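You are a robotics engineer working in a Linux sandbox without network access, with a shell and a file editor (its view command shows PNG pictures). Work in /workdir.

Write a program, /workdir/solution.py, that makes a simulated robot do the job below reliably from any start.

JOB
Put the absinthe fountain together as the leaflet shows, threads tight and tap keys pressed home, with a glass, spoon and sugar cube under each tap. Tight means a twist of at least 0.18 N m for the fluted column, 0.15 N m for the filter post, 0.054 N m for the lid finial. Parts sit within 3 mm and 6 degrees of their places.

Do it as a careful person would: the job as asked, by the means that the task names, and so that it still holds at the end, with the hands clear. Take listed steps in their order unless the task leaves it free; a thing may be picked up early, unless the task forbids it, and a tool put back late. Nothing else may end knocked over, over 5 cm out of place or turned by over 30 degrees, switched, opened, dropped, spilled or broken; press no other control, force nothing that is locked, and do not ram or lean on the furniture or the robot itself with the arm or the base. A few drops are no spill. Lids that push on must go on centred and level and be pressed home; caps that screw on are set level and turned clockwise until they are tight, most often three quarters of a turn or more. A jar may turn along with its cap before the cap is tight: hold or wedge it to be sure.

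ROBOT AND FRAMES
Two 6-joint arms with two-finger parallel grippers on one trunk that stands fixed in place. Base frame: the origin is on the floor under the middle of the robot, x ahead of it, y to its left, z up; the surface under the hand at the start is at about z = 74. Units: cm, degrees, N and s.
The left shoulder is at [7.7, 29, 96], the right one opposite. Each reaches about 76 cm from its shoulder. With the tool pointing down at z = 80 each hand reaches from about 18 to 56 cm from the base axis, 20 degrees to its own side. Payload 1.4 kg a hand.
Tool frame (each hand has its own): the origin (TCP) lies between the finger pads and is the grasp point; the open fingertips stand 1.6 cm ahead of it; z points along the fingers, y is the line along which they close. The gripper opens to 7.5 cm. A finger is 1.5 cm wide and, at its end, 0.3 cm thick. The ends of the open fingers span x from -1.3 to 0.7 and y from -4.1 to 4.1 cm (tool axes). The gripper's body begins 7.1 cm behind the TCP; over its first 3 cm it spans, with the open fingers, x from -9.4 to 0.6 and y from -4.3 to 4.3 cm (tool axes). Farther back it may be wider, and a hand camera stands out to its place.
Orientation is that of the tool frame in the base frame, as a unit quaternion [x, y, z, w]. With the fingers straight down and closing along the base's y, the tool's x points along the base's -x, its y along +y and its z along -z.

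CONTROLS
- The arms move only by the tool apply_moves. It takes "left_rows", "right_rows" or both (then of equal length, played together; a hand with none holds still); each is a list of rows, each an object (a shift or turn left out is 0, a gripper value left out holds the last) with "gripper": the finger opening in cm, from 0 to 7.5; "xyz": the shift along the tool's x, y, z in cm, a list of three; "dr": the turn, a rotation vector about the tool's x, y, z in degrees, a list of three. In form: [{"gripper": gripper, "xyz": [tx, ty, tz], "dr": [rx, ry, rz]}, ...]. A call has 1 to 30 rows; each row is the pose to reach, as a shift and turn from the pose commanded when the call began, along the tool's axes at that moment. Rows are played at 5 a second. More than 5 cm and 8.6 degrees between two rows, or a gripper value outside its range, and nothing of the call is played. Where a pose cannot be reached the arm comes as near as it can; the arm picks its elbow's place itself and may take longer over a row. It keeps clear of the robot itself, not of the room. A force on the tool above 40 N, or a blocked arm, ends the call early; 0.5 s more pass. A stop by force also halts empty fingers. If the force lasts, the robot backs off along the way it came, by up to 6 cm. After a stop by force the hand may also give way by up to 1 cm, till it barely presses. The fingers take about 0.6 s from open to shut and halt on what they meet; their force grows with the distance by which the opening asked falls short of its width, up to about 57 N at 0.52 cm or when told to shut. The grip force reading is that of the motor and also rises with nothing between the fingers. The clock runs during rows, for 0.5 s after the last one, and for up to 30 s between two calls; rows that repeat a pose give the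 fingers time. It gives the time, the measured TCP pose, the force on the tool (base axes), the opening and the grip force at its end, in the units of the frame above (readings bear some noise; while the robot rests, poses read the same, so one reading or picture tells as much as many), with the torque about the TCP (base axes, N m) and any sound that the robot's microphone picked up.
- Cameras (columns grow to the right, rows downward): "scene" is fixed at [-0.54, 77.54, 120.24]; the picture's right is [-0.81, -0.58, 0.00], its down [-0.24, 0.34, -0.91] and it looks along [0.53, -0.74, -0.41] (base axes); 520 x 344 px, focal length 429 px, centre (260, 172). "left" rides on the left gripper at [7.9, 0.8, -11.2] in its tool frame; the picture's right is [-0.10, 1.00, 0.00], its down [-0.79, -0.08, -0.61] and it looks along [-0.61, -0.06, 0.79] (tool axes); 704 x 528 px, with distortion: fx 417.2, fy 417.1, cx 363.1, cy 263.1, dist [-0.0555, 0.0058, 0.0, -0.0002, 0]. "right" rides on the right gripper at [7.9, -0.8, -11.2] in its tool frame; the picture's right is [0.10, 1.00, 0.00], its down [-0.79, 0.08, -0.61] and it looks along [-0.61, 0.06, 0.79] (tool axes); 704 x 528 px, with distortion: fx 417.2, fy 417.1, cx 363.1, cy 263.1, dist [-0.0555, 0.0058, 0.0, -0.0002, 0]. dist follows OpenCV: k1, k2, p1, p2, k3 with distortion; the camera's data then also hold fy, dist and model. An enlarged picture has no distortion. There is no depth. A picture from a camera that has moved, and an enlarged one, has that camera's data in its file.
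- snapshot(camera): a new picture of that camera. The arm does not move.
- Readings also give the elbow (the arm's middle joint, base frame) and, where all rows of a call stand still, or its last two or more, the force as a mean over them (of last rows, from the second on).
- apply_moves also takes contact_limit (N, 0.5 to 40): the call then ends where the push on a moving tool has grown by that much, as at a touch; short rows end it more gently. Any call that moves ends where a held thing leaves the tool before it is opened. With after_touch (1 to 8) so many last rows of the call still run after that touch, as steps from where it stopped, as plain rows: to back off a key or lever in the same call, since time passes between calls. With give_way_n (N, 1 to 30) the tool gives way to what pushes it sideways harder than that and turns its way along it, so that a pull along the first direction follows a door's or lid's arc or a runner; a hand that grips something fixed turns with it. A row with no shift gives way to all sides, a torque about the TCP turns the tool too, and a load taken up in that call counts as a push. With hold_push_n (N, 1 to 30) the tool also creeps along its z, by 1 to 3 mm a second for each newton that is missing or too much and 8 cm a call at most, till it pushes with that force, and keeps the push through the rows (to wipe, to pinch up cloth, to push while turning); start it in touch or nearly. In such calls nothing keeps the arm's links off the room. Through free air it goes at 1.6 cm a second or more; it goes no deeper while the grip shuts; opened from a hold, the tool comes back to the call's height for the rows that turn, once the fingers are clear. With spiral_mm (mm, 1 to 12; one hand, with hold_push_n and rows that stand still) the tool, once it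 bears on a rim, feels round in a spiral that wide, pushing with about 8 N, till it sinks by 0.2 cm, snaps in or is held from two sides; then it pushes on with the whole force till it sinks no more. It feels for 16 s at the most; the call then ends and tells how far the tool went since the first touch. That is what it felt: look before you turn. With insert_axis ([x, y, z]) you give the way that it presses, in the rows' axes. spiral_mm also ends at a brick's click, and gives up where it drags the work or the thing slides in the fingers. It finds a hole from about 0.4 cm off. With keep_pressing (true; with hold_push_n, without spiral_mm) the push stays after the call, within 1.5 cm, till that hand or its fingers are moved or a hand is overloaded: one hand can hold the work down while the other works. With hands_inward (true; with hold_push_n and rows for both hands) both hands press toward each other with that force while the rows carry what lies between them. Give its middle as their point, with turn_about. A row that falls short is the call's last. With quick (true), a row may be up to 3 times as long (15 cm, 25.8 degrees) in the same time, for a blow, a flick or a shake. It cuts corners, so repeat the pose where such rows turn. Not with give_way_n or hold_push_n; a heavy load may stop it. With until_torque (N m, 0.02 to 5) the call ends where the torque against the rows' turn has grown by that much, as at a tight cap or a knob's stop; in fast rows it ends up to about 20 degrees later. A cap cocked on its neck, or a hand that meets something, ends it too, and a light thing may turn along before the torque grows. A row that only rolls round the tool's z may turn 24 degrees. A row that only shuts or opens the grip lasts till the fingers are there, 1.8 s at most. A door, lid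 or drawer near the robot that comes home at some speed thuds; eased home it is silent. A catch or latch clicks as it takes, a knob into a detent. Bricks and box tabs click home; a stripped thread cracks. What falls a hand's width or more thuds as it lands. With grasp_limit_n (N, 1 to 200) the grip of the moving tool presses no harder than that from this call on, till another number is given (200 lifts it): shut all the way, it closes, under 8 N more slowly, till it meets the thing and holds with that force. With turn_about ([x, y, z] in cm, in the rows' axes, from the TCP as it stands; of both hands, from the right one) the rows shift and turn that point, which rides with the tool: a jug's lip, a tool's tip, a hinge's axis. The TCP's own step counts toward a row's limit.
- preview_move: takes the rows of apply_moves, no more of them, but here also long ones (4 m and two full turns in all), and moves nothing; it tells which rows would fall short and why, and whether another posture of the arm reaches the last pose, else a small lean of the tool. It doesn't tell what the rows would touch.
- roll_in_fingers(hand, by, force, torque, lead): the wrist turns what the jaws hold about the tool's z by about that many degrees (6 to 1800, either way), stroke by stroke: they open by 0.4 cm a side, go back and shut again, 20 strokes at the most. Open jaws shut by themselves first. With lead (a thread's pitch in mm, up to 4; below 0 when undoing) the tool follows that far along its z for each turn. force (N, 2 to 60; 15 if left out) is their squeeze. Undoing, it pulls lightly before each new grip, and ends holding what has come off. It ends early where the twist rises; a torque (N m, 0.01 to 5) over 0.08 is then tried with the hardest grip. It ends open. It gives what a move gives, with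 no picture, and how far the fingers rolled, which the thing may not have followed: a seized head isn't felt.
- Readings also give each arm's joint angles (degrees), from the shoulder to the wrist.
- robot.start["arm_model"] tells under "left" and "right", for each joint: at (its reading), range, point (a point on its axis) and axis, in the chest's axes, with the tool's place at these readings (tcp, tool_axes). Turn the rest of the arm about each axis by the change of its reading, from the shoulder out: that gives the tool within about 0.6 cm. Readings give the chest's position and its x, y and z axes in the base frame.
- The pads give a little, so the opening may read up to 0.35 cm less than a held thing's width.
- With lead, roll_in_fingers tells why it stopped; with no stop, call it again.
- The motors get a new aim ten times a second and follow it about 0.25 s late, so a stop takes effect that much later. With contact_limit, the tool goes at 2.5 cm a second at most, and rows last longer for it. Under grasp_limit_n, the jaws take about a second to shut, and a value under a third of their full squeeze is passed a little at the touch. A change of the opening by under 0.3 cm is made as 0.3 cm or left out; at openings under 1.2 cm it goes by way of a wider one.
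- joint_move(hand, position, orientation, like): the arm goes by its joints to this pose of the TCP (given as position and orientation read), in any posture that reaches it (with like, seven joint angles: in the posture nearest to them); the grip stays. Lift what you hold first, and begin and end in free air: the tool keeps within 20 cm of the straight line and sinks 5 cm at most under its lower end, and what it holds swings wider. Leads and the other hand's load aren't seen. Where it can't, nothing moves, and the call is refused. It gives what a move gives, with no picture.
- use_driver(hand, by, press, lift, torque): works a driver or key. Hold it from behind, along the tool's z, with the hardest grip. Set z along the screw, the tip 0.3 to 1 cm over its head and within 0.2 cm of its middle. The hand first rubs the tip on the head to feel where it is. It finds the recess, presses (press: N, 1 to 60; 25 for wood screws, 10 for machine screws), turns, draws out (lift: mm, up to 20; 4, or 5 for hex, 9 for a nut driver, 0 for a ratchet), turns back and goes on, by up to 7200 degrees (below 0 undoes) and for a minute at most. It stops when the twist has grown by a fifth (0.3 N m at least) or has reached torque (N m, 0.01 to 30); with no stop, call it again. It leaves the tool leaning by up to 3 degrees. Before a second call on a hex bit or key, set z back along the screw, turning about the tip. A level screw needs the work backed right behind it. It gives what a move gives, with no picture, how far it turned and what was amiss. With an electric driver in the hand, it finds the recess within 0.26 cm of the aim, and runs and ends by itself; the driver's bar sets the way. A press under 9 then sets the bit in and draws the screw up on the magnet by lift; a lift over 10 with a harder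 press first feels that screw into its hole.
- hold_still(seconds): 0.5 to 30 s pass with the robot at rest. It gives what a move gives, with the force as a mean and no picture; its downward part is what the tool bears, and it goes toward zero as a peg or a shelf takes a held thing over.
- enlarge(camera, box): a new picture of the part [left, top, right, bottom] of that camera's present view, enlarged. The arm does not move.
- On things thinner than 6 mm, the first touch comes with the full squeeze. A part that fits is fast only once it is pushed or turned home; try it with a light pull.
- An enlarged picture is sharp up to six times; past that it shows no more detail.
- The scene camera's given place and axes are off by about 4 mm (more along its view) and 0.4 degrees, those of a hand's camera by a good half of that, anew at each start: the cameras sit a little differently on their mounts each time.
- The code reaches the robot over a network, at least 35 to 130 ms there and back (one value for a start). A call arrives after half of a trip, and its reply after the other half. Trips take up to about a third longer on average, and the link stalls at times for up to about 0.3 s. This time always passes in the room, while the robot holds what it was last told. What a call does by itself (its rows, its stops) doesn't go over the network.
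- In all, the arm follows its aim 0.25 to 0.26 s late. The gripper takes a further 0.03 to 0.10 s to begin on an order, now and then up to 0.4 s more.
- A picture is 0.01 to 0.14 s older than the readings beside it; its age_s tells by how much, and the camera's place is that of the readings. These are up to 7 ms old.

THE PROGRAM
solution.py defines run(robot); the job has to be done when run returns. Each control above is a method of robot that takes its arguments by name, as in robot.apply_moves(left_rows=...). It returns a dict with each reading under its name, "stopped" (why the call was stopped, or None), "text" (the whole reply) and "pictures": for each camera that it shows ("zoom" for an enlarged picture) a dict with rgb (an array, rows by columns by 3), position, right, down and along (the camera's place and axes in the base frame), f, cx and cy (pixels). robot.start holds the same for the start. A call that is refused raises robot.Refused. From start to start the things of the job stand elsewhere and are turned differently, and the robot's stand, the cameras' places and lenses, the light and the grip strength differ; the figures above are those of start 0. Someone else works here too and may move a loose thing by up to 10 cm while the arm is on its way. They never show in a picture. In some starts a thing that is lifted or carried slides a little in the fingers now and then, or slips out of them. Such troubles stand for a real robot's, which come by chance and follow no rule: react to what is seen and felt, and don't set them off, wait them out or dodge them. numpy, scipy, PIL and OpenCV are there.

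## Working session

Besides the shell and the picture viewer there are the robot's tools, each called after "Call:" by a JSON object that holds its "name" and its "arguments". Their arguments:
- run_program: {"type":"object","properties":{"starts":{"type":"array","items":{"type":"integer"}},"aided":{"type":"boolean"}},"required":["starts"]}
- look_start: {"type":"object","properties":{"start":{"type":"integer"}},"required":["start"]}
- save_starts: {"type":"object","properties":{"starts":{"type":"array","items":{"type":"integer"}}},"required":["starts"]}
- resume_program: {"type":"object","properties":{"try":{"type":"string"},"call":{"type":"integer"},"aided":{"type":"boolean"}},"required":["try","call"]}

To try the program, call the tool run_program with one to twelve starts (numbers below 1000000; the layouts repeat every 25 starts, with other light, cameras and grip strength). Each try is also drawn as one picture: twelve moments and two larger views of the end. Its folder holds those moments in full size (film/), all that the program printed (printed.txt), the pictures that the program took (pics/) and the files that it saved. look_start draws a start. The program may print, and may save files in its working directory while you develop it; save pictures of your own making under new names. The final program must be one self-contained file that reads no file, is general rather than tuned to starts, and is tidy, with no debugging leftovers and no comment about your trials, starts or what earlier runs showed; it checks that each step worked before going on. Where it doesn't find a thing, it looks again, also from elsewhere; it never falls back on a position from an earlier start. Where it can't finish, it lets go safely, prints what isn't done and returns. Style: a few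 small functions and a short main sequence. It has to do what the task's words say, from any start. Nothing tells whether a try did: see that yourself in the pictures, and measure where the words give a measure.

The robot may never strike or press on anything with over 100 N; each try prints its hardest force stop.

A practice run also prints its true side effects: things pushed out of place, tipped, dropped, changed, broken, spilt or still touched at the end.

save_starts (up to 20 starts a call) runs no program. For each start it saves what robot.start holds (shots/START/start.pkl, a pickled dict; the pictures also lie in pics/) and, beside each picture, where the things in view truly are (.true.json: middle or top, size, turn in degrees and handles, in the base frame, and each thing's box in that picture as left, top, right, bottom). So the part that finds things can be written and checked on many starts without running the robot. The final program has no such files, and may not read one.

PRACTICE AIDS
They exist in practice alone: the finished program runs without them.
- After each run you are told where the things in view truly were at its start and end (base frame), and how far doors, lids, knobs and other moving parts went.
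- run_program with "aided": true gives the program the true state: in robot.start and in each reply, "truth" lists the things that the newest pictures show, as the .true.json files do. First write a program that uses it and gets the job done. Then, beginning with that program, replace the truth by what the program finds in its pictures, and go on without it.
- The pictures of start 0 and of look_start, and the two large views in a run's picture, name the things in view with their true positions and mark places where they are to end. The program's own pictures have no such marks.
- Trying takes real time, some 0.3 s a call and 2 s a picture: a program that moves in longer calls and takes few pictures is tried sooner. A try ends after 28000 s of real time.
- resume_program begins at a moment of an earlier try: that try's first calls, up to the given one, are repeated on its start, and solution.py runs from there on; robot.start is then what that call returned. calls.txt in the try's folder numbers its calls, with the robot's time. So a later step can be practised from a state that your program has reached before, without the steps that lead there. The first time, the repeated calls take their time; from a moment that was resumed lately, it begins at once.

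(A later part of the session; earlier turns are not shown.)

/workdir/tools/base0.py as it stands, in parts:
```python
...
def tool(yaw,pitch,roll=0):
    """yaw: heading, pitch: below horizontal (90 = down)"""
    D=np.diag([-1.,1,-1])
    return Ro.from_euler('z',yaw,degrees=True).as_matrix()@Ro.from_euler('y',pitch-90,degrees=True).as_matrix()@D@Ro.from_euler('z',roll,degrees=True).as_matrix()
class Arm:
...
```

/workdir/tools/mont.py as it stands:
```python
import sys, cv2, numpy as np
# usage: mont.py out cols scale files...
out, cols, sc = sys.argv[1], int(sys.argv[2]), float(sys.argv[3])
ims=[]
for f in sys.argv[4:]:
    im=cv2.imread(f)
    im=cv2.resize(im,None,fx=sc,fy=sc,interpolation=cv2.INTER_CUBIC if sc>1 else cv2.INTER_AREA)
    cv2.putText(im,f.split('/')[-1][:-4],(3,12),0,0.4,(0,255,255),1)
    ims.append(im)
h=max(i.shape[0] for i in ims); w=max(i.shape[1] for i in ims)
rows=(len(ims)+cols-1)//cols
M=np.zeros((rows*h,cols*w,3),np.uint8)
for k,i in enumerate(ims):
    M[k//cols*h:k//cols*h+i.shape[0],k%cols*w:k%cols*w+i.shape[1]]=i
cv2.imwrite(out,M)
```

View /workdir/tmp/a.png

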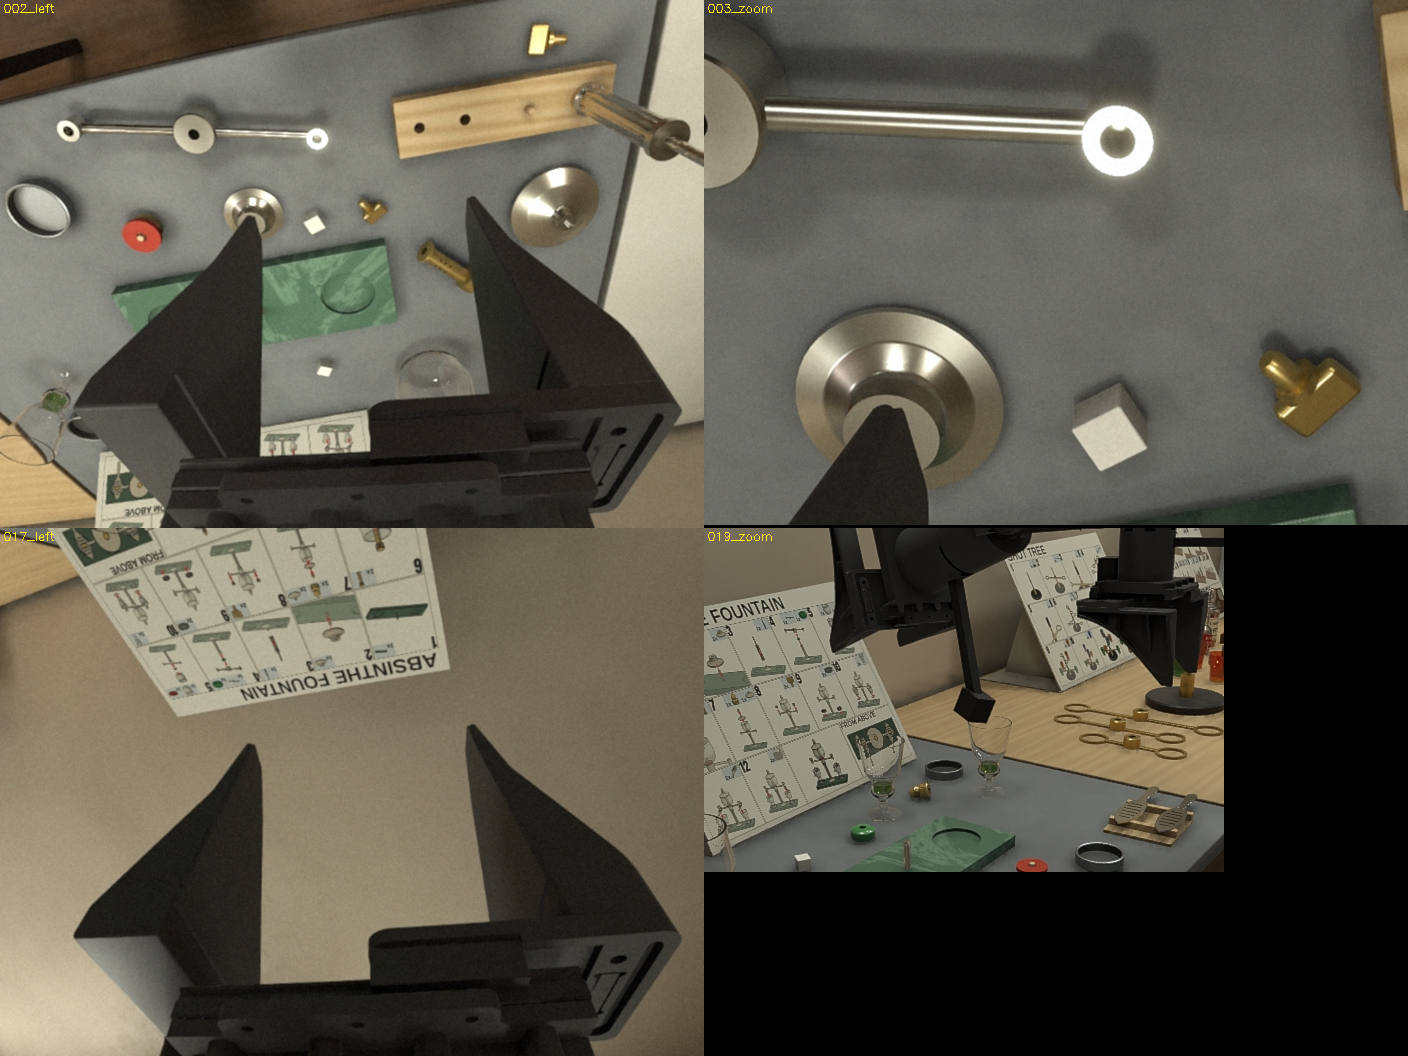

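```bash
cd /workdir; cat > solution.py <<'E'
import sys,json
sys.path.insert(0,'/workdir/tools')
from base0 import *
def run(robot):
    cam=robot.start['pictures']['scene']
    print(type(robot.start['truth']), str(robot.start['truth'])[:300])
    R=np.c_[cam['right'],cam['down'],cam['along']]
    T=robot.start['truth']
    T=T['things'] if isinstance(T,dict) else T
    pts=[(t['name'],np.array(t['centre'])) for t in T]
    c=np.array([t for t in T if t['name']=='marble plinth'][0]['centre'])
    col=[t for t in T if t['name']=='fluted column'][0]
    pts+=[('coltop',np.array(col['centre'])+[0,0,6]),('colbot',np.array(col['centre'])+[0,-3,-7]),('rack',np.array(col['centre'])+[0,-12,-9]),('pl1',c+[0,10,0]),('pl2',c+[0,-10,0])]
    rgb=cam['rgb'].astype(float)
    import cv2
    hsv=cv2.cvtColor(cam['rgb'],cv2.COLOR_RGB2HSV)
    m=((hsv[...,0]>15)&(hsv[...,0]<30)&(hsv[...,1]>150)&(hsv[...,2]>50)).astype(np.uint8)
    n,lab,st,ce=cv2.connectedComponentsWithStats(cv2.dilate(m,np.ones((5,5))))
    uv=[]
    for n_,p in pts:
        X=(p-cam['position'])@R; uv.append((n_,X[:2]/X[2]*cam['f']+[cam['cx'],cam['cy']]))
    for i in range(1,n):
        d=R@np.r_[(ce[i]-[cam['cx'],cam['cy']])/cam['f'],1]; P=cam['position']+d*(75-cam['position'][2])/d[2]
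        if st[i,4]>45 and d[2]<0 and abs(P[1]-c[1])<40 and abs(P[0]-c[0])<35: uv.append(('brass',ce[i]))
    for k,(n_,u) in enumerate(uv):
        x=int(np.clip(u[0]-43,0,520-87)); y=int(np.clip(u[1]-29,0,344-58))
        robot.enlarge(camera='scene',box=[x,y,x+87,y+58]); print(k+1,n_,end='; ')
E
```

```text
(no output)
```

Call:
{"name": "run_program", "arguments": {"starts": [13,2], "aided": true}}

```text
start 13: the program ran to its end; ended at 2 s after 30 calls; force stops 0; side effects: none; picture: runs/004_start13/film.png
truly, at the start (base frame, cm): marble plinth middle [56.5, -13.7, 76.5], turned 90.0 degrees; bell foot middle [51.1, 6.8, 75.1], turned -83.0 degrees; green knop middle [45.8, -1.1, 74.8], turned 16.0 degrees; tap crosspiece middle [30.3, -10.0, 75.5], turned -104.0 degrees; rubber gasket middle [46.4, -20.4, 75.6], turned -60.0 degrees; fountain bowl middle [79.1, 10.6, 78.5], turned 99.0 degrees; domed lid middle [51.9, 20.0, 76.2], turned -87.0 degrees; pewter saucer middle [54.4, -34.4, 74.7], turned -81.0 degrees; absinthe glass middle [66.9, -40.6, 79.2], turned -168.0 degrees; slotted spoon middle [32.8, -40.0, 75.6], turned -96.0 degrees; sugar cube middle [38.8, -12.2, 74.7], turned -62.0 degrees; pewter saucer middle [50.9, -43.9, 74.7], turned -152.0 degrees; absinthe glass middle [67.9, -22.5, 79.2], turned 116.0 degrees; slotted spoon middle [38.1, -40.6, 75.6], turned -96.0 degrees; sugar cube middle [32.1, -26.7, 74.7], turned -1.0 degrees; fluted column middle [37.0, 21.2, 84.6], turned -90.0 degrees
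truly, at the end (base frame, cm): marble plinth middle [56.5, -13.7, 76.5], turned 90.0 degrees; bell foot middle [51.1, 6.8, 75.1], turned -83.0 degrees; green knop middle [45.8, -1.1, 74.8], turned 16.0 degrees; tap crosspiece middle [30.3, -10.0, 75.5], turned -104.0 degrees; rubber gasket middle [46.4, -20.4, 75.6], turned -60.0 degrees; fountain bowl middle [79.1, 10.6, 78.5], turned 99.0 degrees; domed lid middle [51.9, 20.0, 76.2], turned -87.0 degrees; pewter saucer middle [54.4, -34.4, 74.7], turned -81.0 degrees; absinthe glass middle [66.9, -40.6, 79.2], turned -168.0 degrees; slotted spoon middle [32.8, -40.0, 75.6], turned -96.0 degrees; sugar cube middle [38.8, -12.2, 74.7], turned -62.0 degrees; pewter saucer middle [50.9, -43.9, 74.7], turned -152.0 degrees; absinthe glass middle [67.9, -22.5, 79.2], turned 116.0 degrees; slotted spoon middle [38.1, -40.6, 75.6], turned -96.0 degrees; sugar cube middle [32.1, -26.7, 74.7], turned -1.0 degrees; fluted column middle [37.0, 21.2, 84.6], turned -90.0 degrees
<class 'list'> [{'name': 'marble plinth', 'centre': [56.5, -13.7, 76.5], 'size': [30.0, 11.0, 5.0], 'yaw': 90.0, 'tilt': 0, 'foot_top_z': [74.0, 79.0]}, {'name': 'bell foot', 'centre': [51.1, 6.8, 75.1], 'size': [5.8, 5.8, 2.2], 'yaw': -83.0, 'tilt': 0, 'foot_top_z': [74.0, 76.2]}, {'name': 'green knop', 'centre':
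1 marble plinth; 2 bell foot; 3 green knop; 4 tap crosspiece; 5 rubber gasket; 6 fountain bowl; 7 domed lid; 8 pewter saucer; 9 absinthe glass; 10 slotted spoon; 11 sugar cube; 12 pewter saucer; 13 absinthe glass; 14 slotted spoon; 15 sugar cube; 16 fluted column; 17 coltop; 18 colbot; 19 rack; 20 pl1; 21 pl2; 22 brass; 23 brass; 24 brass; 25 brass; 26 brass; 27 brass; 28 brass; 29 brass; 30 brass;

start 2: the program ran to its end; ended at 2 s after 32 calls; force stops 0; side effects: none; picture: runs/004_start2/film.png
truly, at the start (base frame, cm): marble plinth middle [49.0, 2.0, 76.5], turned -90.0 degrees; bell foot middle [39.1, 22.1, 75.1], turned -3.0 degrees; green knop middle [30.5, 12.4, 74.8], turned -57.0 degrees; tap crosspiece middle [29.4, -6.8, 75.5], turned -102.0 degrees; rubber gasket middle [36.9, -3.0, 75.6], turned -84.0 degrees; fountain bowl middle [63.5, 29.4, 78.5], turned 107.0 degrees; domed lid middle [43.0, 32.7, 76.2], turned -86.0 degrees; pewter saucer middle [46.0, -22.0, 74.7], turned -33.0 degrees; absinthe glass middle [63.0, -1.4, 79.2], turned 75.0 degrees; slotted spoon middle [30.7, -27.1, 75.6], turned -89.0 degrees; sugar cube middle [59.1, -14.1, 74.7], turned -16.0 degrees; pewter saucer middle [63.3, -20.2, 74.7], turned -87.0 degrees; absinthe glass middle [59.9, -31.1, 79.2], turned 143.0 degrees; slotted spoon middle [36.1, -27.1, 75.6], turned -89.0 degrees; sugar cube middle [57.9, 14.6, 74.7], turned -135.0 degrees; fluted column middle [28.5, 34.4, 84.6], turned -86.0 degrees
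truly, at the end (base frame, cm): marble plinth middle [49.0, 2.0, 76.5], turned -90.0 degrees; bell foot middle [39.1, 22.1, 75.1], turned -3.0 degrees; green knop middle [30.5, 12.4, 74.8], turned -57.0 degrees; tap crosspiece middle [29.4, -6.8, 75.5], turned -102.0 degrees; rubber gasket middle [36.9, -3.0, 75.6], turned -84.0 degrees; fountain bowl middle [63.5, 29.4, 78.5], turned 107.0 degrees; domed lid middle [43.0, 32.7, 76.2], turned -86.0 degrees; pewter saucer middle [46.0, -22.0, 74.7], turned -33.0 degrees; absinthe glass middle [63.0, -1.4, 79.2], turned 75.0 degrees; slotted spoon middle [30.7, -27.1, 75.6], turned -89.0 degrees; sugar cube middle [59.1, -14.1, 74.7], turned -16.0 degrees; pewter saucer middle [63.3, -20.2, 74.7], turned -87.0 degrees; absinthe glass middle [59.9, -31.1, 79.2], turned 143.0 degrees; slotted spoon middle [36.1, -27.1, 75.6], turned -89.0 degrees; sugar cube middle [57.9, 14.6, 74.7], turned -135.0 degrees; fluted column middle [28.5, 34.4, 84.6], turned -86.0 degrees
<class 'list'> [{'name': 'marble plinth', 'centre': [49.0, 2.0, 76.5], 'size': [30.0, 11.0, 5.0], 'yaw': -90.0, 'tilt': 0, 'foot_top_z': [74.0, 79.0]}, {'name': 'bell foot', 'centre': [39.1, 22.1, 75.1], 'size': [5.8, 5.8, 2.2], 'yaw': -3.0, 'tilt': 0, 'foot_top_z': [74.0, 76.2]}, {'name': 'green knop', 'centre': 
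1 marble plinth; 2 bell foot; 3 green knop; 4 tap crosspiece; 5 rubber gasket; 6 fountain bowl; 7 domed lid; 8 pewter saucer; 9 absinthe glass; 10 slotted spoon; 11 sugar cube; 12 pewter saucer; 13 absinthe glass; 14 slotted spoon; 15 sugar cube; 16 fluted column; 17 coltop; 18 colbot; 19 rack; 20 pl1; 21 pl2; 22 brass; 23 brass; 24 brass; 25 brass; 26 brass; 27 brass; 28 brass; 29 brass; 30 brass; 31 brass; 32 brass;
```

```bash
cd /workdir; d=runs/004_start13/pics; ls $d | head -12; python3 tools/mont.py tmp/a.png 3 1 $d/0{01,02,03,04,05,06,07,16,17,18,19,20}_zoom.png;  python3 tools/mont.py tmp/b.png 5 0.5 $d/0{22,23,24,25,26,27,28,29,30}_zoom.png runs/004_start2/pics/0{22,23,24,25,26,27,28,29,30,31,32}_zoom.png
```

```text
000_left.json
000_left.png
000_right.json
000_right.png
000_scene.json
000_scene.png
001_zoom.json
001_zoom.png
002_zoom.json
002_zoom.png
003_zoom.json
003_zoom.png
```

View /workdir/tmp/a.png

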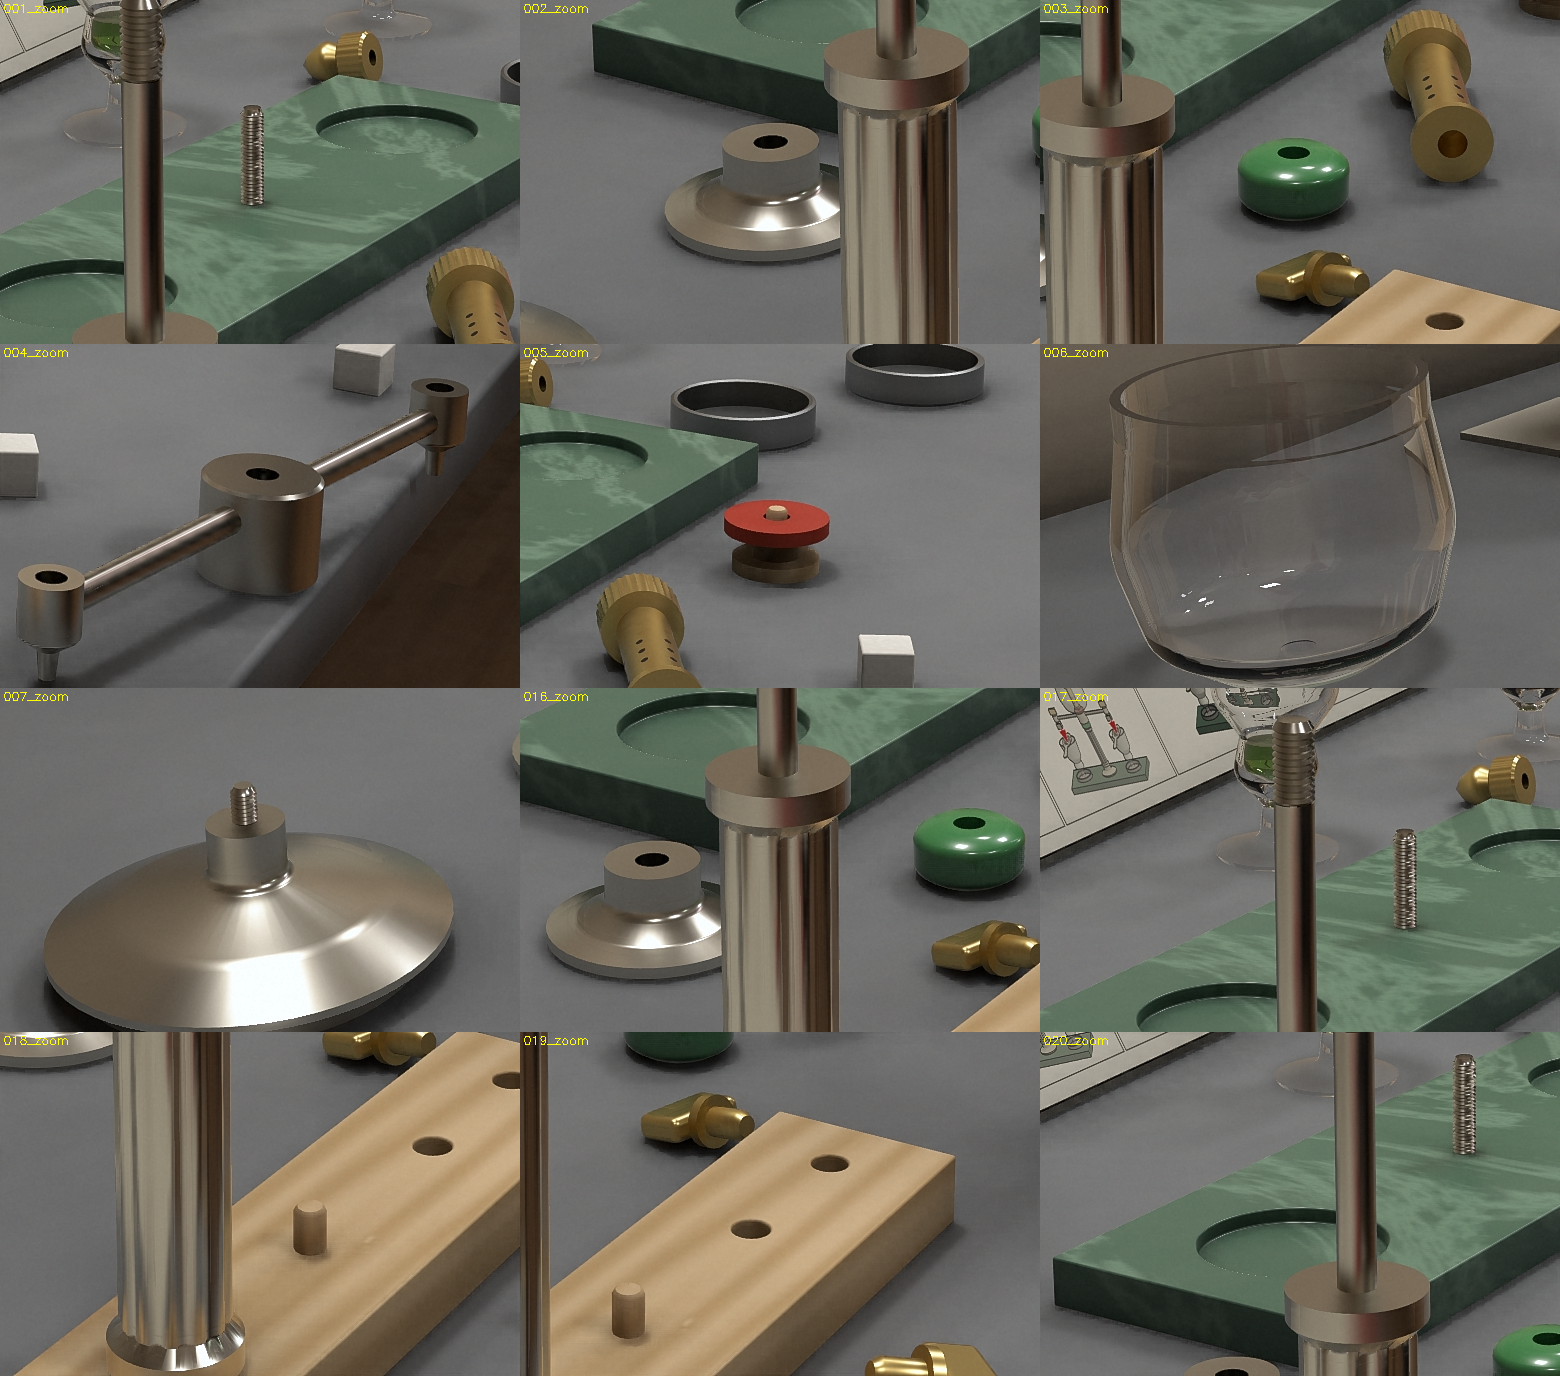

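View /workdir/tmp/b.png

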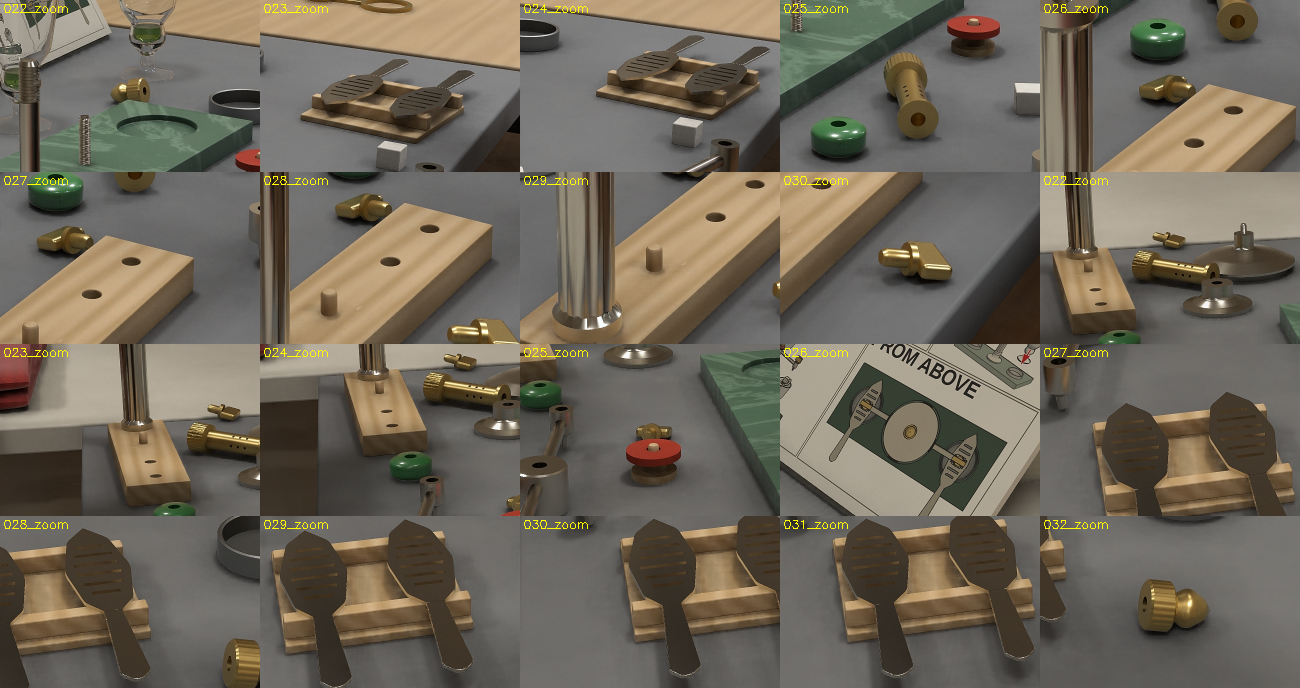

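```bash
cd /workdir; cat > tools/rect.py <<'E'
import json,cv2,numpy as np,sys
sys.path.insert(0,'/workdir/tools')
def load(f):
    c=json.load(open(f+'.json')); c['bgr']=cv2.imread(f+'.png'); return c
def proj(c,P):
    R=np.c_[c['right'],c['down'],c['along']]; X=(P-np.array(c['position']))@R; x=X[...,:2]/X[...,2:]
    if 'dist' in c:
        r2=(x**2).sum(-1,keepdims=True); x=x*(1+c['dist'][0]*r2+c['dist'][1]*r2**2)
    return x*c['f']+[c['cx'],c['cy']]
def hit(c,uv,z):
    R=np.c_[c['right'],c['down'],c['along']]; d=R@np.r_[(np.array(uv)-[c['cx'],c['cy']])/c['f'],1]; p=np.array(c['position'])
    return p+d*(z-p[2])/d[2]
def rect(cs,o,ex,ey,xr,yr,s=80,gain=1.3):
    xs=np.arange(xr[0],xr[1],1/s); ys=np.arange(yr[1],yr[0],-1/s)
    P=np.array(o)+xs[None,:,None]*np.array(ex)+ys[:,None,None]*np.array(ey)
    im=None
    for c in cs:
        u=proj(c,P).astype(np.float32)-.5; w=cv2.remap(c['bgr'],u[...,0],u[...,1],cv2.INTER_CUBIC)
        ok=(u[...,0]>1)&(u[...,1]>1)&(u[...,0]<c['bgr'].shape[1]-2)&(u[...,1]<c['bgr'].shape[0]-2)
        im=w if im is None else np.where(ok[...,None],w,im)
    im=np.clip(im*gain,0,255).astype(np.uint8); g=im.copy()
    for x in np.arange(np.ceil(xr[0]*2)/2,xr[1],.5):
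        X=int(round((x-xr[0])*s)); cv2.line(g,(X,0),(X,len(ys)),(255,255,0) if x%1==0 else (255,128,0),1)
        if x%1==0: cv2.putText(im,'%d'%x,(X+2,12),0,.4,(0,255,255))
    for y in np.arange(np.ceil(yr[0]*2)/2,yr[1],.5):
        Y=int(round((yr[1]-y)*s)); cv2.line(g,(0,Y),(len(xs),Y),(255,255,0) if y%1==0 else (255,128,0),1)
        if y%1==0: cv2.putText(im,'%d'%y,(2,Y-2),0,.4,(0,255,255))
    return cv2.addWeighted(im,.72,g,.28,0)
def side(cs,o,xr,yr,s=80):
    d=np.array(o)-cs[0]['position']; d[2]=0; d/=np.linalg.norm(d)
    return rect(cs,o,[d[1],-d[0],0],[0,0,1],xr,yr,s)
def hcat(ims):
    h=max(i.shape[0] for i in ims); return np.hstack([np.pad(i,((0,h-i.shape[0]),(0,4),(0,0))) for i in ims])
def vcat(ims):
    w=max(i.shape[1] for i in ims); return np.vstack([np.pad(i,((0,4),(0,w-i.shape[1]),(0,0))) for i in ims])
E
python3 - <<'E'
import sys; sys.path.insert(0,'tools')
from rect import *
d='runs/004_start13/pics/'
L=lambda *n:[load(d+'%03d_zoom'%k) for k in n]
def at(k,uv,z,xy):
    c=L(k)[0]; P=hit(c,uv,z); 
    # slide along the ray to the true range, then return the foot point
    p=np.array(c['position']); t=np.linalg.norm(np.array(xy)-p[:2])/np.linalg.norm(P[:2]-p[:2]); Q=p+(P-p)*t; print(Q-np.r_[xy,z]); return Q-[0,0,z-74]
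a=side(L(17,16,18),at(17,(254,32),93.4,(37,21.2)),(-2,2),(.5,20),60)
b=side(L(16),at(16,(131,171),76.2,(51.1,6.8)),(-3.2,3.2),(-1.5,3),75)
c=side(L(3),at(3,(253,152),75.6,(45.8,-1.1)),(-2,2),(-1,2.5),75)
e=side(L(7),at(7,(243,97),78.4,(51.9,20)),(-5,5),(-1.5,5),75)
f=side(L(6),[79.1,10.6,74],(-5.5,5.5),(-1.5,10.5),50)
g=side(L(1),at(1,(252,108),79,(56.5,-13.7)),(-1.5,1.5),(1,5.5),75)
h=side(L(4),at(4,(262,130),77,(30.3,-10)),(-2.5,2.5),(-1,4),75)
i=side(L(5),at(5,(257,170),75.9,(46.4,-20.4)),(-2.2,2.2),(-1,3),75)
cv2.imwrite('tmp/a.png',hcat([a,vcat([hcat([b,c,g,i]),hcat([e,h]),f])]))
E
```

```text
[0.02900768 0.02012016 0.00881906]
[ 0.15284015  0.11747938 -0.12773315]
[ 0.10405676  0.06142039 -0.16131885]
[ 0.15260385  0.15632252 -0.14310759]
[ 0.17837029  0.11300582 -0.16974588]
[ 0.02321558  0.00707947 -0.17546195]
[ 0.08109853  0.03734692 -0.11337399]
```

View /workdir/tmp/a.png

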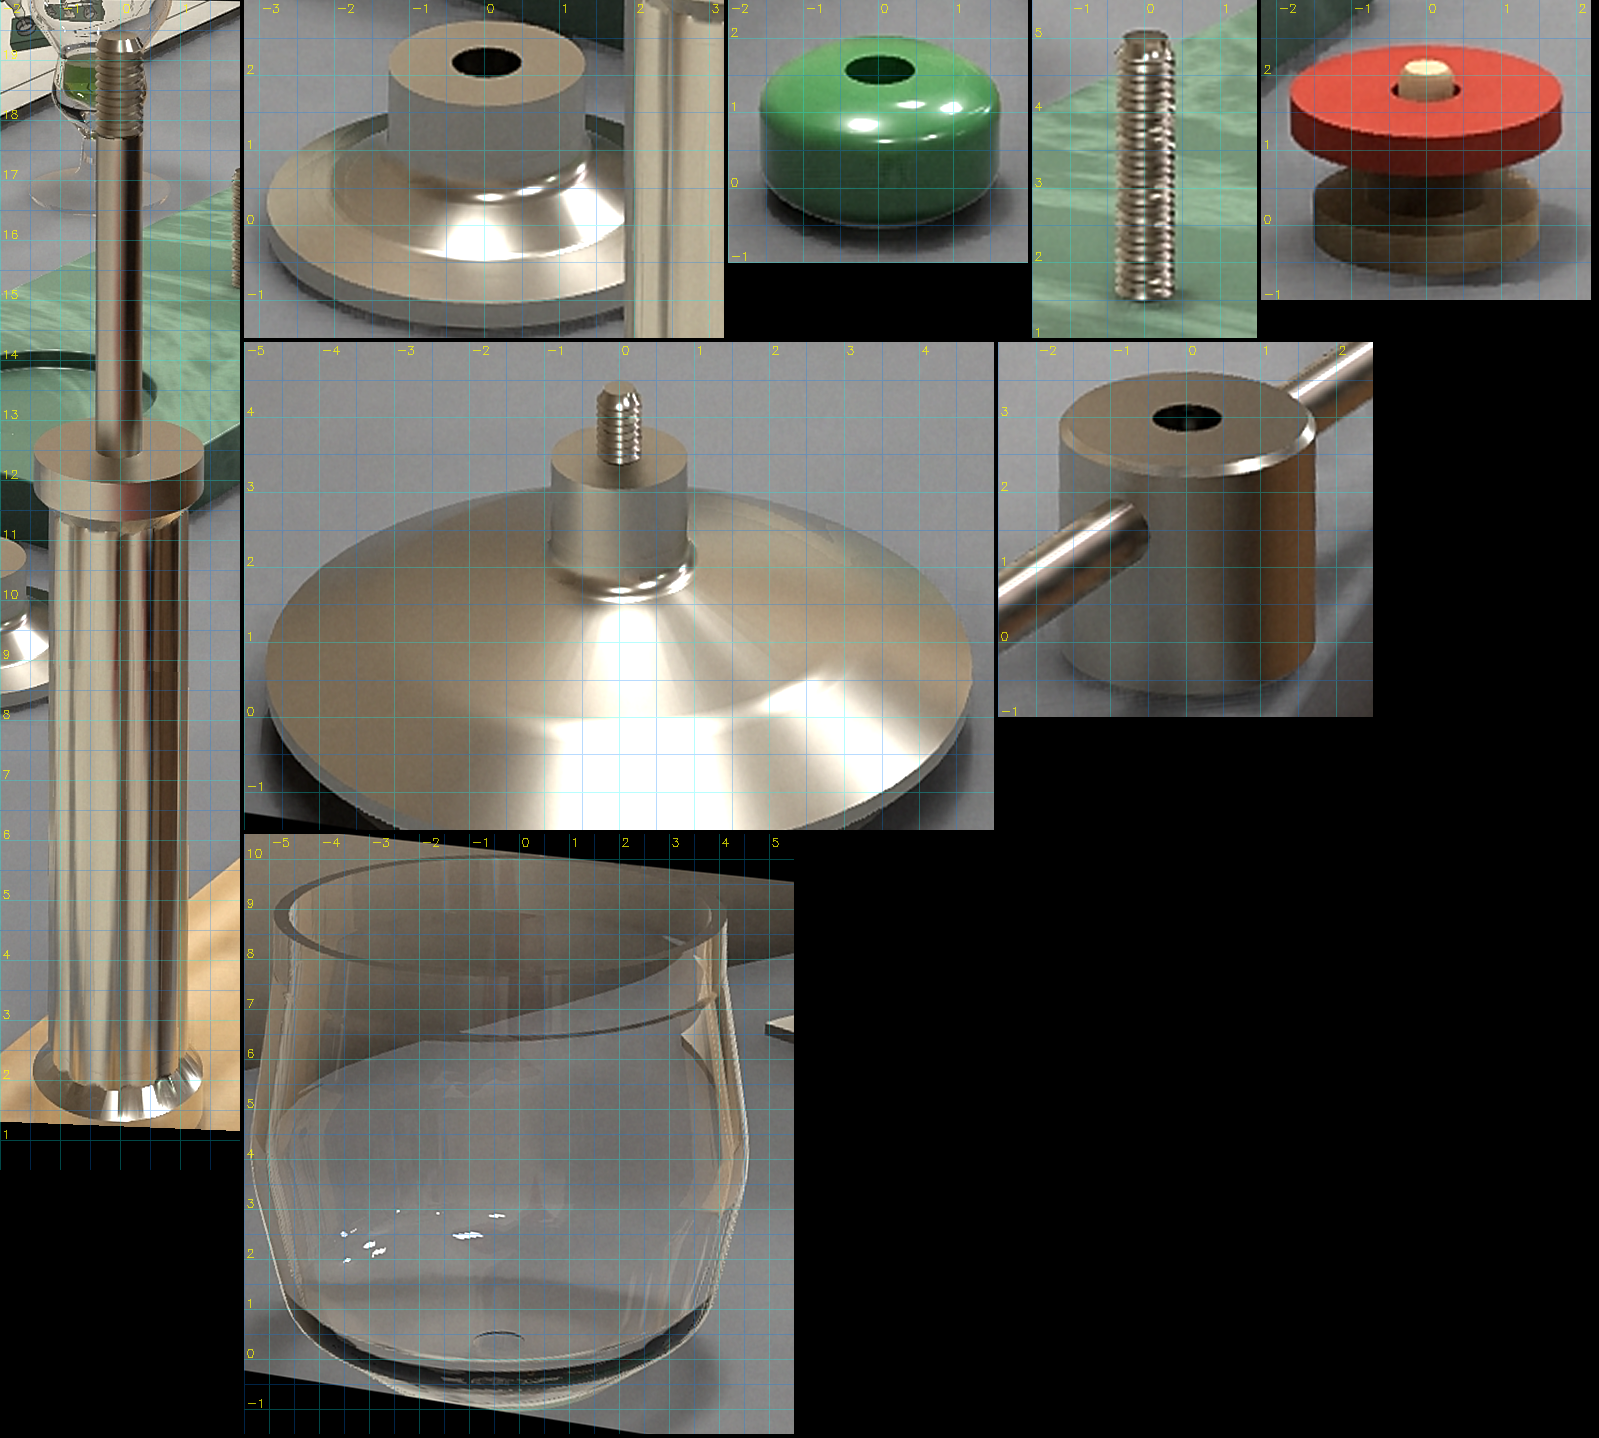

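```bash
cd /workdir
cat >> tools/base0.py <<'E'
LIM=np.array([[-148,173],[-88,118],[2,175],[-88,88],[2,178],[-118,118.]])
def ik(side,p,R):
    s=1 if side=='left' else -1
    W=p-4.4*R[:,0]-16.63*R[:,2]-[6,30*s,96]
    h=np.arctan2(W[1],W[0]); er=np.array([np.cos(h),np.sin(h),0]); n=np.array([-er[1],er[0],0])
    z=R[:,2]; a4=np.arctan2(z@er,z[2])  # angle from vertical
    if a4<-1: a4+=2*np.pi
    j5=90+s*np.degrees(np.arcsin(z@n))
    u=W@er-2-7.4*np.sin(a4); v=W[2]-7.4*np.cos(a4)
    l1,l2=26.4,np.hypot(24.5,6); c=(u*u+v*v-l1*l1-l2*l2)/(2*l1*l2)
    if abs(c)>1: return None
    e=np.arccos(c); j2=np.arctan2(u,v)-np.arctan2(l2*np.sin(e),l1+l2*np.cos(e)); j3=e+np.arctan2(6,24.5)
    a5=-np.cos(a4)*er+np.sin(a4)*np.array([0,0,1.]); x0=-a5; y0=np.cross(z,x0)
    j6=-s*np.degrees(np.arctan2(R[:,0]@y0,R[:,0]@x0))
    return np.array([-s*np.degrees(h),np.degrees(j2),np.degrees(j3),np.degrees(a4-j2-j3),j5,j6])
def ok(q,m=4): return q is not None and (q>LIM[:,0]+m).all() and (q<LIM[:,1]-m).all()
E
python3 - <<'E'
import sys; sys.path.insert(0,'tools')
from base0 import *; from kin0 import Kin
d=pickle.load(open('shots/0/start.pkl','rb'))
for side in ['left','right']:
    k=Kin(d,side)
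    for q in [[20,10,100,30,70,40],[-30,50,60,-20,130,-80]]:
        R,p,_,_=k.fk(q); print(q,ik(side,p,R))
E
```

```text
[20, 10, 100, 30, 70, 40] [19.962  9.991 99.988 30.031 69.976 39.972]
[-30, 50, 60, -20, 130, -80] [-30.028  50.016  59.953 -19.969 129.973 -79.999]
[20, 10, 100, 30, 70, 40] [20.026 10.022 99.95  30.022 70.024 40.022]
[-30, 50, 60, -20, 130, -80] [-29.982  49.981  60.021 -19.997 130.023 -79.999]
```

```bash
cd /workdir; cat > solution.py <<'E'
import sys,json,io,contextlib
sys.path.insert(0,'/workdir/tools')
from base0 import *
def run(robot):
    A={s:Arm(robot,s) for s in ('left','right')}
    T=robot.start['truth']; c=np.array(T[0]['centre']); rng=np.random.default_rng(1)
    log=[]
    def go(a,p,R):
        # joint-space path, played as cartesian rows
        q0=ik(a.side,a.p,a.R); q1=ik(a.side,p,R)
        from kin0 import Kin
        k=Kin(robot.start,a.side); n=int(max(2,abs(q1-q0).max()/3.5)); rows=[]
        for i in range(1,n+1):
            Ri,pi,_,_=k.fk(q0+(q1-q0)*i/n); pi[2]=max(pi[2],min(a.p[2],p[2]))
            if i==n: Ri,pi=R,np.array(p)
            rows.append((Ri,pi))
        for j in range(0,n,28):
            ch=rows[j:j+28]
            a.r=robot.apply_moves(**{a.side+'_rows':[dict(xyz=list(a.R.T@(pi-a.p)),dr=list(Ro.from_matrix(a.R.T@Ri).as_rotvec(degrees=True))) for Ri,pi in ch+ch[-1:]]})
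            a.R,a.p=ch[-1]
        if a.r['stopped']: print(a.r['stopped'])
    go(A['right'],[22,-42,101],tool(-30,88))
    for side in ('left','right'):
        a=A[side]; s=1 if side=='left' else -1; n=0; poses=[]
        while len(poses)<50:
            p=np.array([rng.uniform(22,62),s*rng.uniform(-10,35),rng.uniform(97,112)])
            R=tool(rng.uniform(-80,80),rng.uniform(5,100),rng.uniform(-60,60) if rng.random()<.6 else 0)
            q=ik(side,p,R)
            if not ok(q,6): continue
            cam=p+R@[7.9,0,-11.2]
            if cam[2]<96: continue
            good=False
            for tgt in (c,c+[30,-2,10]):
                X=R.T@(tgt-cam); dep=X@[-.61,0,.79]; u=X[1]/dep; v=X@[-.79,0,-.61]/dep
                good|= dep>0 and abs(u)<.4 and -.5<v<-.12
            if good: poses.append((p,R,q))
        cur=ik(side,a.p,a.R)
        while poses:
            i=int(np.argmin([abs(q-cur).max() for _,_,q in poses])); p,R,cur=poses.pop(i)
            try: go(a,p,R)
            except robot.Refused as e: print(e); continue
            r=robot.snapshot(camera=side)
            log.append(dict(side=side,read={k:v for k,v in a.r.items() if k not in('pictures','truth')},pic=r['pictures'][side],truth=r.get('truth'),cmd=(R,p)))
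        go(a,[22,42*s,101],tool(30*s,88))
    pickle.dump(dict(start=robot.start,log=log),open('cal.pkl','wb'))
E
```

```text
(no output)
```

Call:
{"name": "run_program", "arguments": {"starts": [0], "aided": true}}

```text
start 0: the program ran to its end; ended at 239 s after 203 calls; force stops 0; side effects: none; picture: runs/005_start0/film.png
truly, at the start (base frame, cm): marble plinth middle [54.0, 7.0, 76.5], turned -90.0 degrees; bell foot middle [43.0, 9.7, 75.1], turned 174.0 degrees; green knop middle [65.6, 1.1, 74.8], turned 30.0 degrees; tap crosspiece middle [33.5, 8.0, 75.5], turned 76.0 degrees; rubber gasket middle [42.3, -1.2, 75.6], turned -101.0 degrees; fountain bowl middle [69.8, 25.1, 78.5], turned 88.0 degrees; domed lid middle [48.4, 39.9, 76.2], turned 90.0 degrees; pewter saucer middle [37.9, -9.8, 74.7], turned 92.0 degrees; absinthe glass middle [61.0, -21.5, 79.2], turned 178.0 degrees; slotted spoon middle [34.7, -26.3, 75.6], turned -86.0 degrees; sugar cube middle [44.7, 15.4, 74.7], turned 108.0 degrees; pewter saucer middle [70.6, -23.9, 74.7], turned -114.0 degrees; absinthe glass middle [68.4, -6.5, 79.2], turned 103.0 degrees; slotted spoon middle [40.1, -25.9, 75.6], turned -86.0 degrees; sugar cube middle [66.1, 11.7, 74.7], turned -121.0 degrees; fluted column middle [37.0, 41.2, 84.6], turned -90.0 degrees
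truly, at the end (base frame, cm): marble plinth middle [54.0, 7.0, 76.5], turned -90.0 degrees; green knop middle [65.6, 1.1, 74.8], turned 30.0 degrees; tap crosspiece middle [33.5, 8.0, 75.5], turned 76.0 degrees; fountain bowl middle [69.8, 25.1, 78.5], turned 88.0 degrees; domed lid middle [48.4, 39.9, 76.2], turned 90.0 degrees; pewter saucer middle [37.9, -9.8, 74.7], turned 92.0 degrees; absinthe glass middle [61.0, -21.5, 79.2], turned 178.0 degrees; slotted spoon middle [34.7, -26.3, 75.6], turned -86.0 degrees; sugar cube middle [44.7, 15.4, 74.7], turned 108.0 degrees; pewter saucer middle [70.6, -23.9, 74.7], turned -114.0 degrees; absinthe glass middle [68.4, -6.5, 79.2], turned 103.0 degrees; slotted spoon middle [40.1, -25.9, 75.6], turned -86.0 degrees; sugar cube middle [66.1, 11.7, 74.7], turned -121.0 degrees; fluted column middle [37.0, 41.2, 84.6], turned -90.0 degrees; filter post middle [53.1, 28.5, 75.3], turned -136.0 degrees; lid finial middle [68.2, -14.2, 74.9], turned 64.0 degrees
row 1 steps farther than a row can; nothing moved
```

```bash
cd /workdir; python3 tools/mont.py tmp/a.png 5 0.45 $(ls runs/005_start0/pics/*.png | sed -n '4~5p')
cat > tools/ba.py <<'E'
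import sys,pickle,numpy as np,cv2
sys.path.insert(0,'/workdir/tools')
from scipy.spatial.transform import Rotation as Ro
from scipy.optimize import least_squares
from scipy.sparse import lil_matrix
from camfit import pts,proj
D=pickle.load(open(sys.argv[1]+'/cal.pkl','rb')); log=D['log']
sift=cv2.SIFT_create(1200,contrastThreshold=0.015)
def undist(c,u):
    x=(u-[c['cx'],c['cy']])/c['f']; y=x.copy()
    for _ in range(8):
        r2=(y**2).sum(1,keepdims=True); y=x/(1+c['dist'][0]*r2+c['dist'][1]*r2**2)
    return y
masks={}
for s in('left','right'):
    g=np.array([cv2.cvtColor(e['pic']['rgb'],cv2.COLOR_RGB2GRAY) for e in log if e['side']==s])
    m=np.percentile(g,75,axis=0)>85; masks[s]=cv2.erode(m.astype(np.uint8),np.ones((11,11))); cv2.imwrite(f'tmp/mask_{s}.png',np.median(g,0)*1.5)
for e in log:
    c=e['pic']; k,d=sift.detectAndCompute(cv2.cvtColor(c['rgb'],cv2.COLOR_RGB2GRAY),masks[e['side']])
    e['x']=undist(c,np.array([p.pt for p in k])+.5); e['d']=d; e['R']=Ro.from_matrix(np.c_[c['right'],c['down'],c['along']]).as_matrix(); e['p']=c['position']
bf=cv2.BFMatcher(); M=[]
for i in range(len(log)):
    for j in range(i):
        a,b=log[i],log[j]
        if a['R'][:,2]@b['R'][:,2]<.6: continue
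        m=np.array([(p.queryIdx,p.trainIdx) for p,q in bf.knnMatch(a['d'],b['d'],k=2) if p.distance<.7*q.distance])
        if len(m)<20: continue
        _,inl=cv2.findFundamentalMat(a['x'][m[:,0]]*417,b['x'][m[:,1]]*417,cv2.FM_RANSAC,.7,.99)
        if inl is None or inl.sum()<18: continue
        M.append((i,j,m[inl.ravel()>0]))
print(len(M),sum(len(m[2]) for m in M))
pickle.dump((M,[{k:(v if k!='pic' else {a:b for a,b in v.items() if a!='rgb'}) for k,v in e.items() if k!='d'} for e in log]),open(sys.argv[1]+'/match.pkl','wb'))
E
time python3 tools/ba.py runs/005_start0
```

```text
3362 471696[ WARN:0@0.640] global loadsave.cpp:1063 imwrite_ Unsupported depth image for selected encoder is fallbacked to CV_8U.

real	0m33.480s
user	0m55.022s
sys	0m0.738s
```

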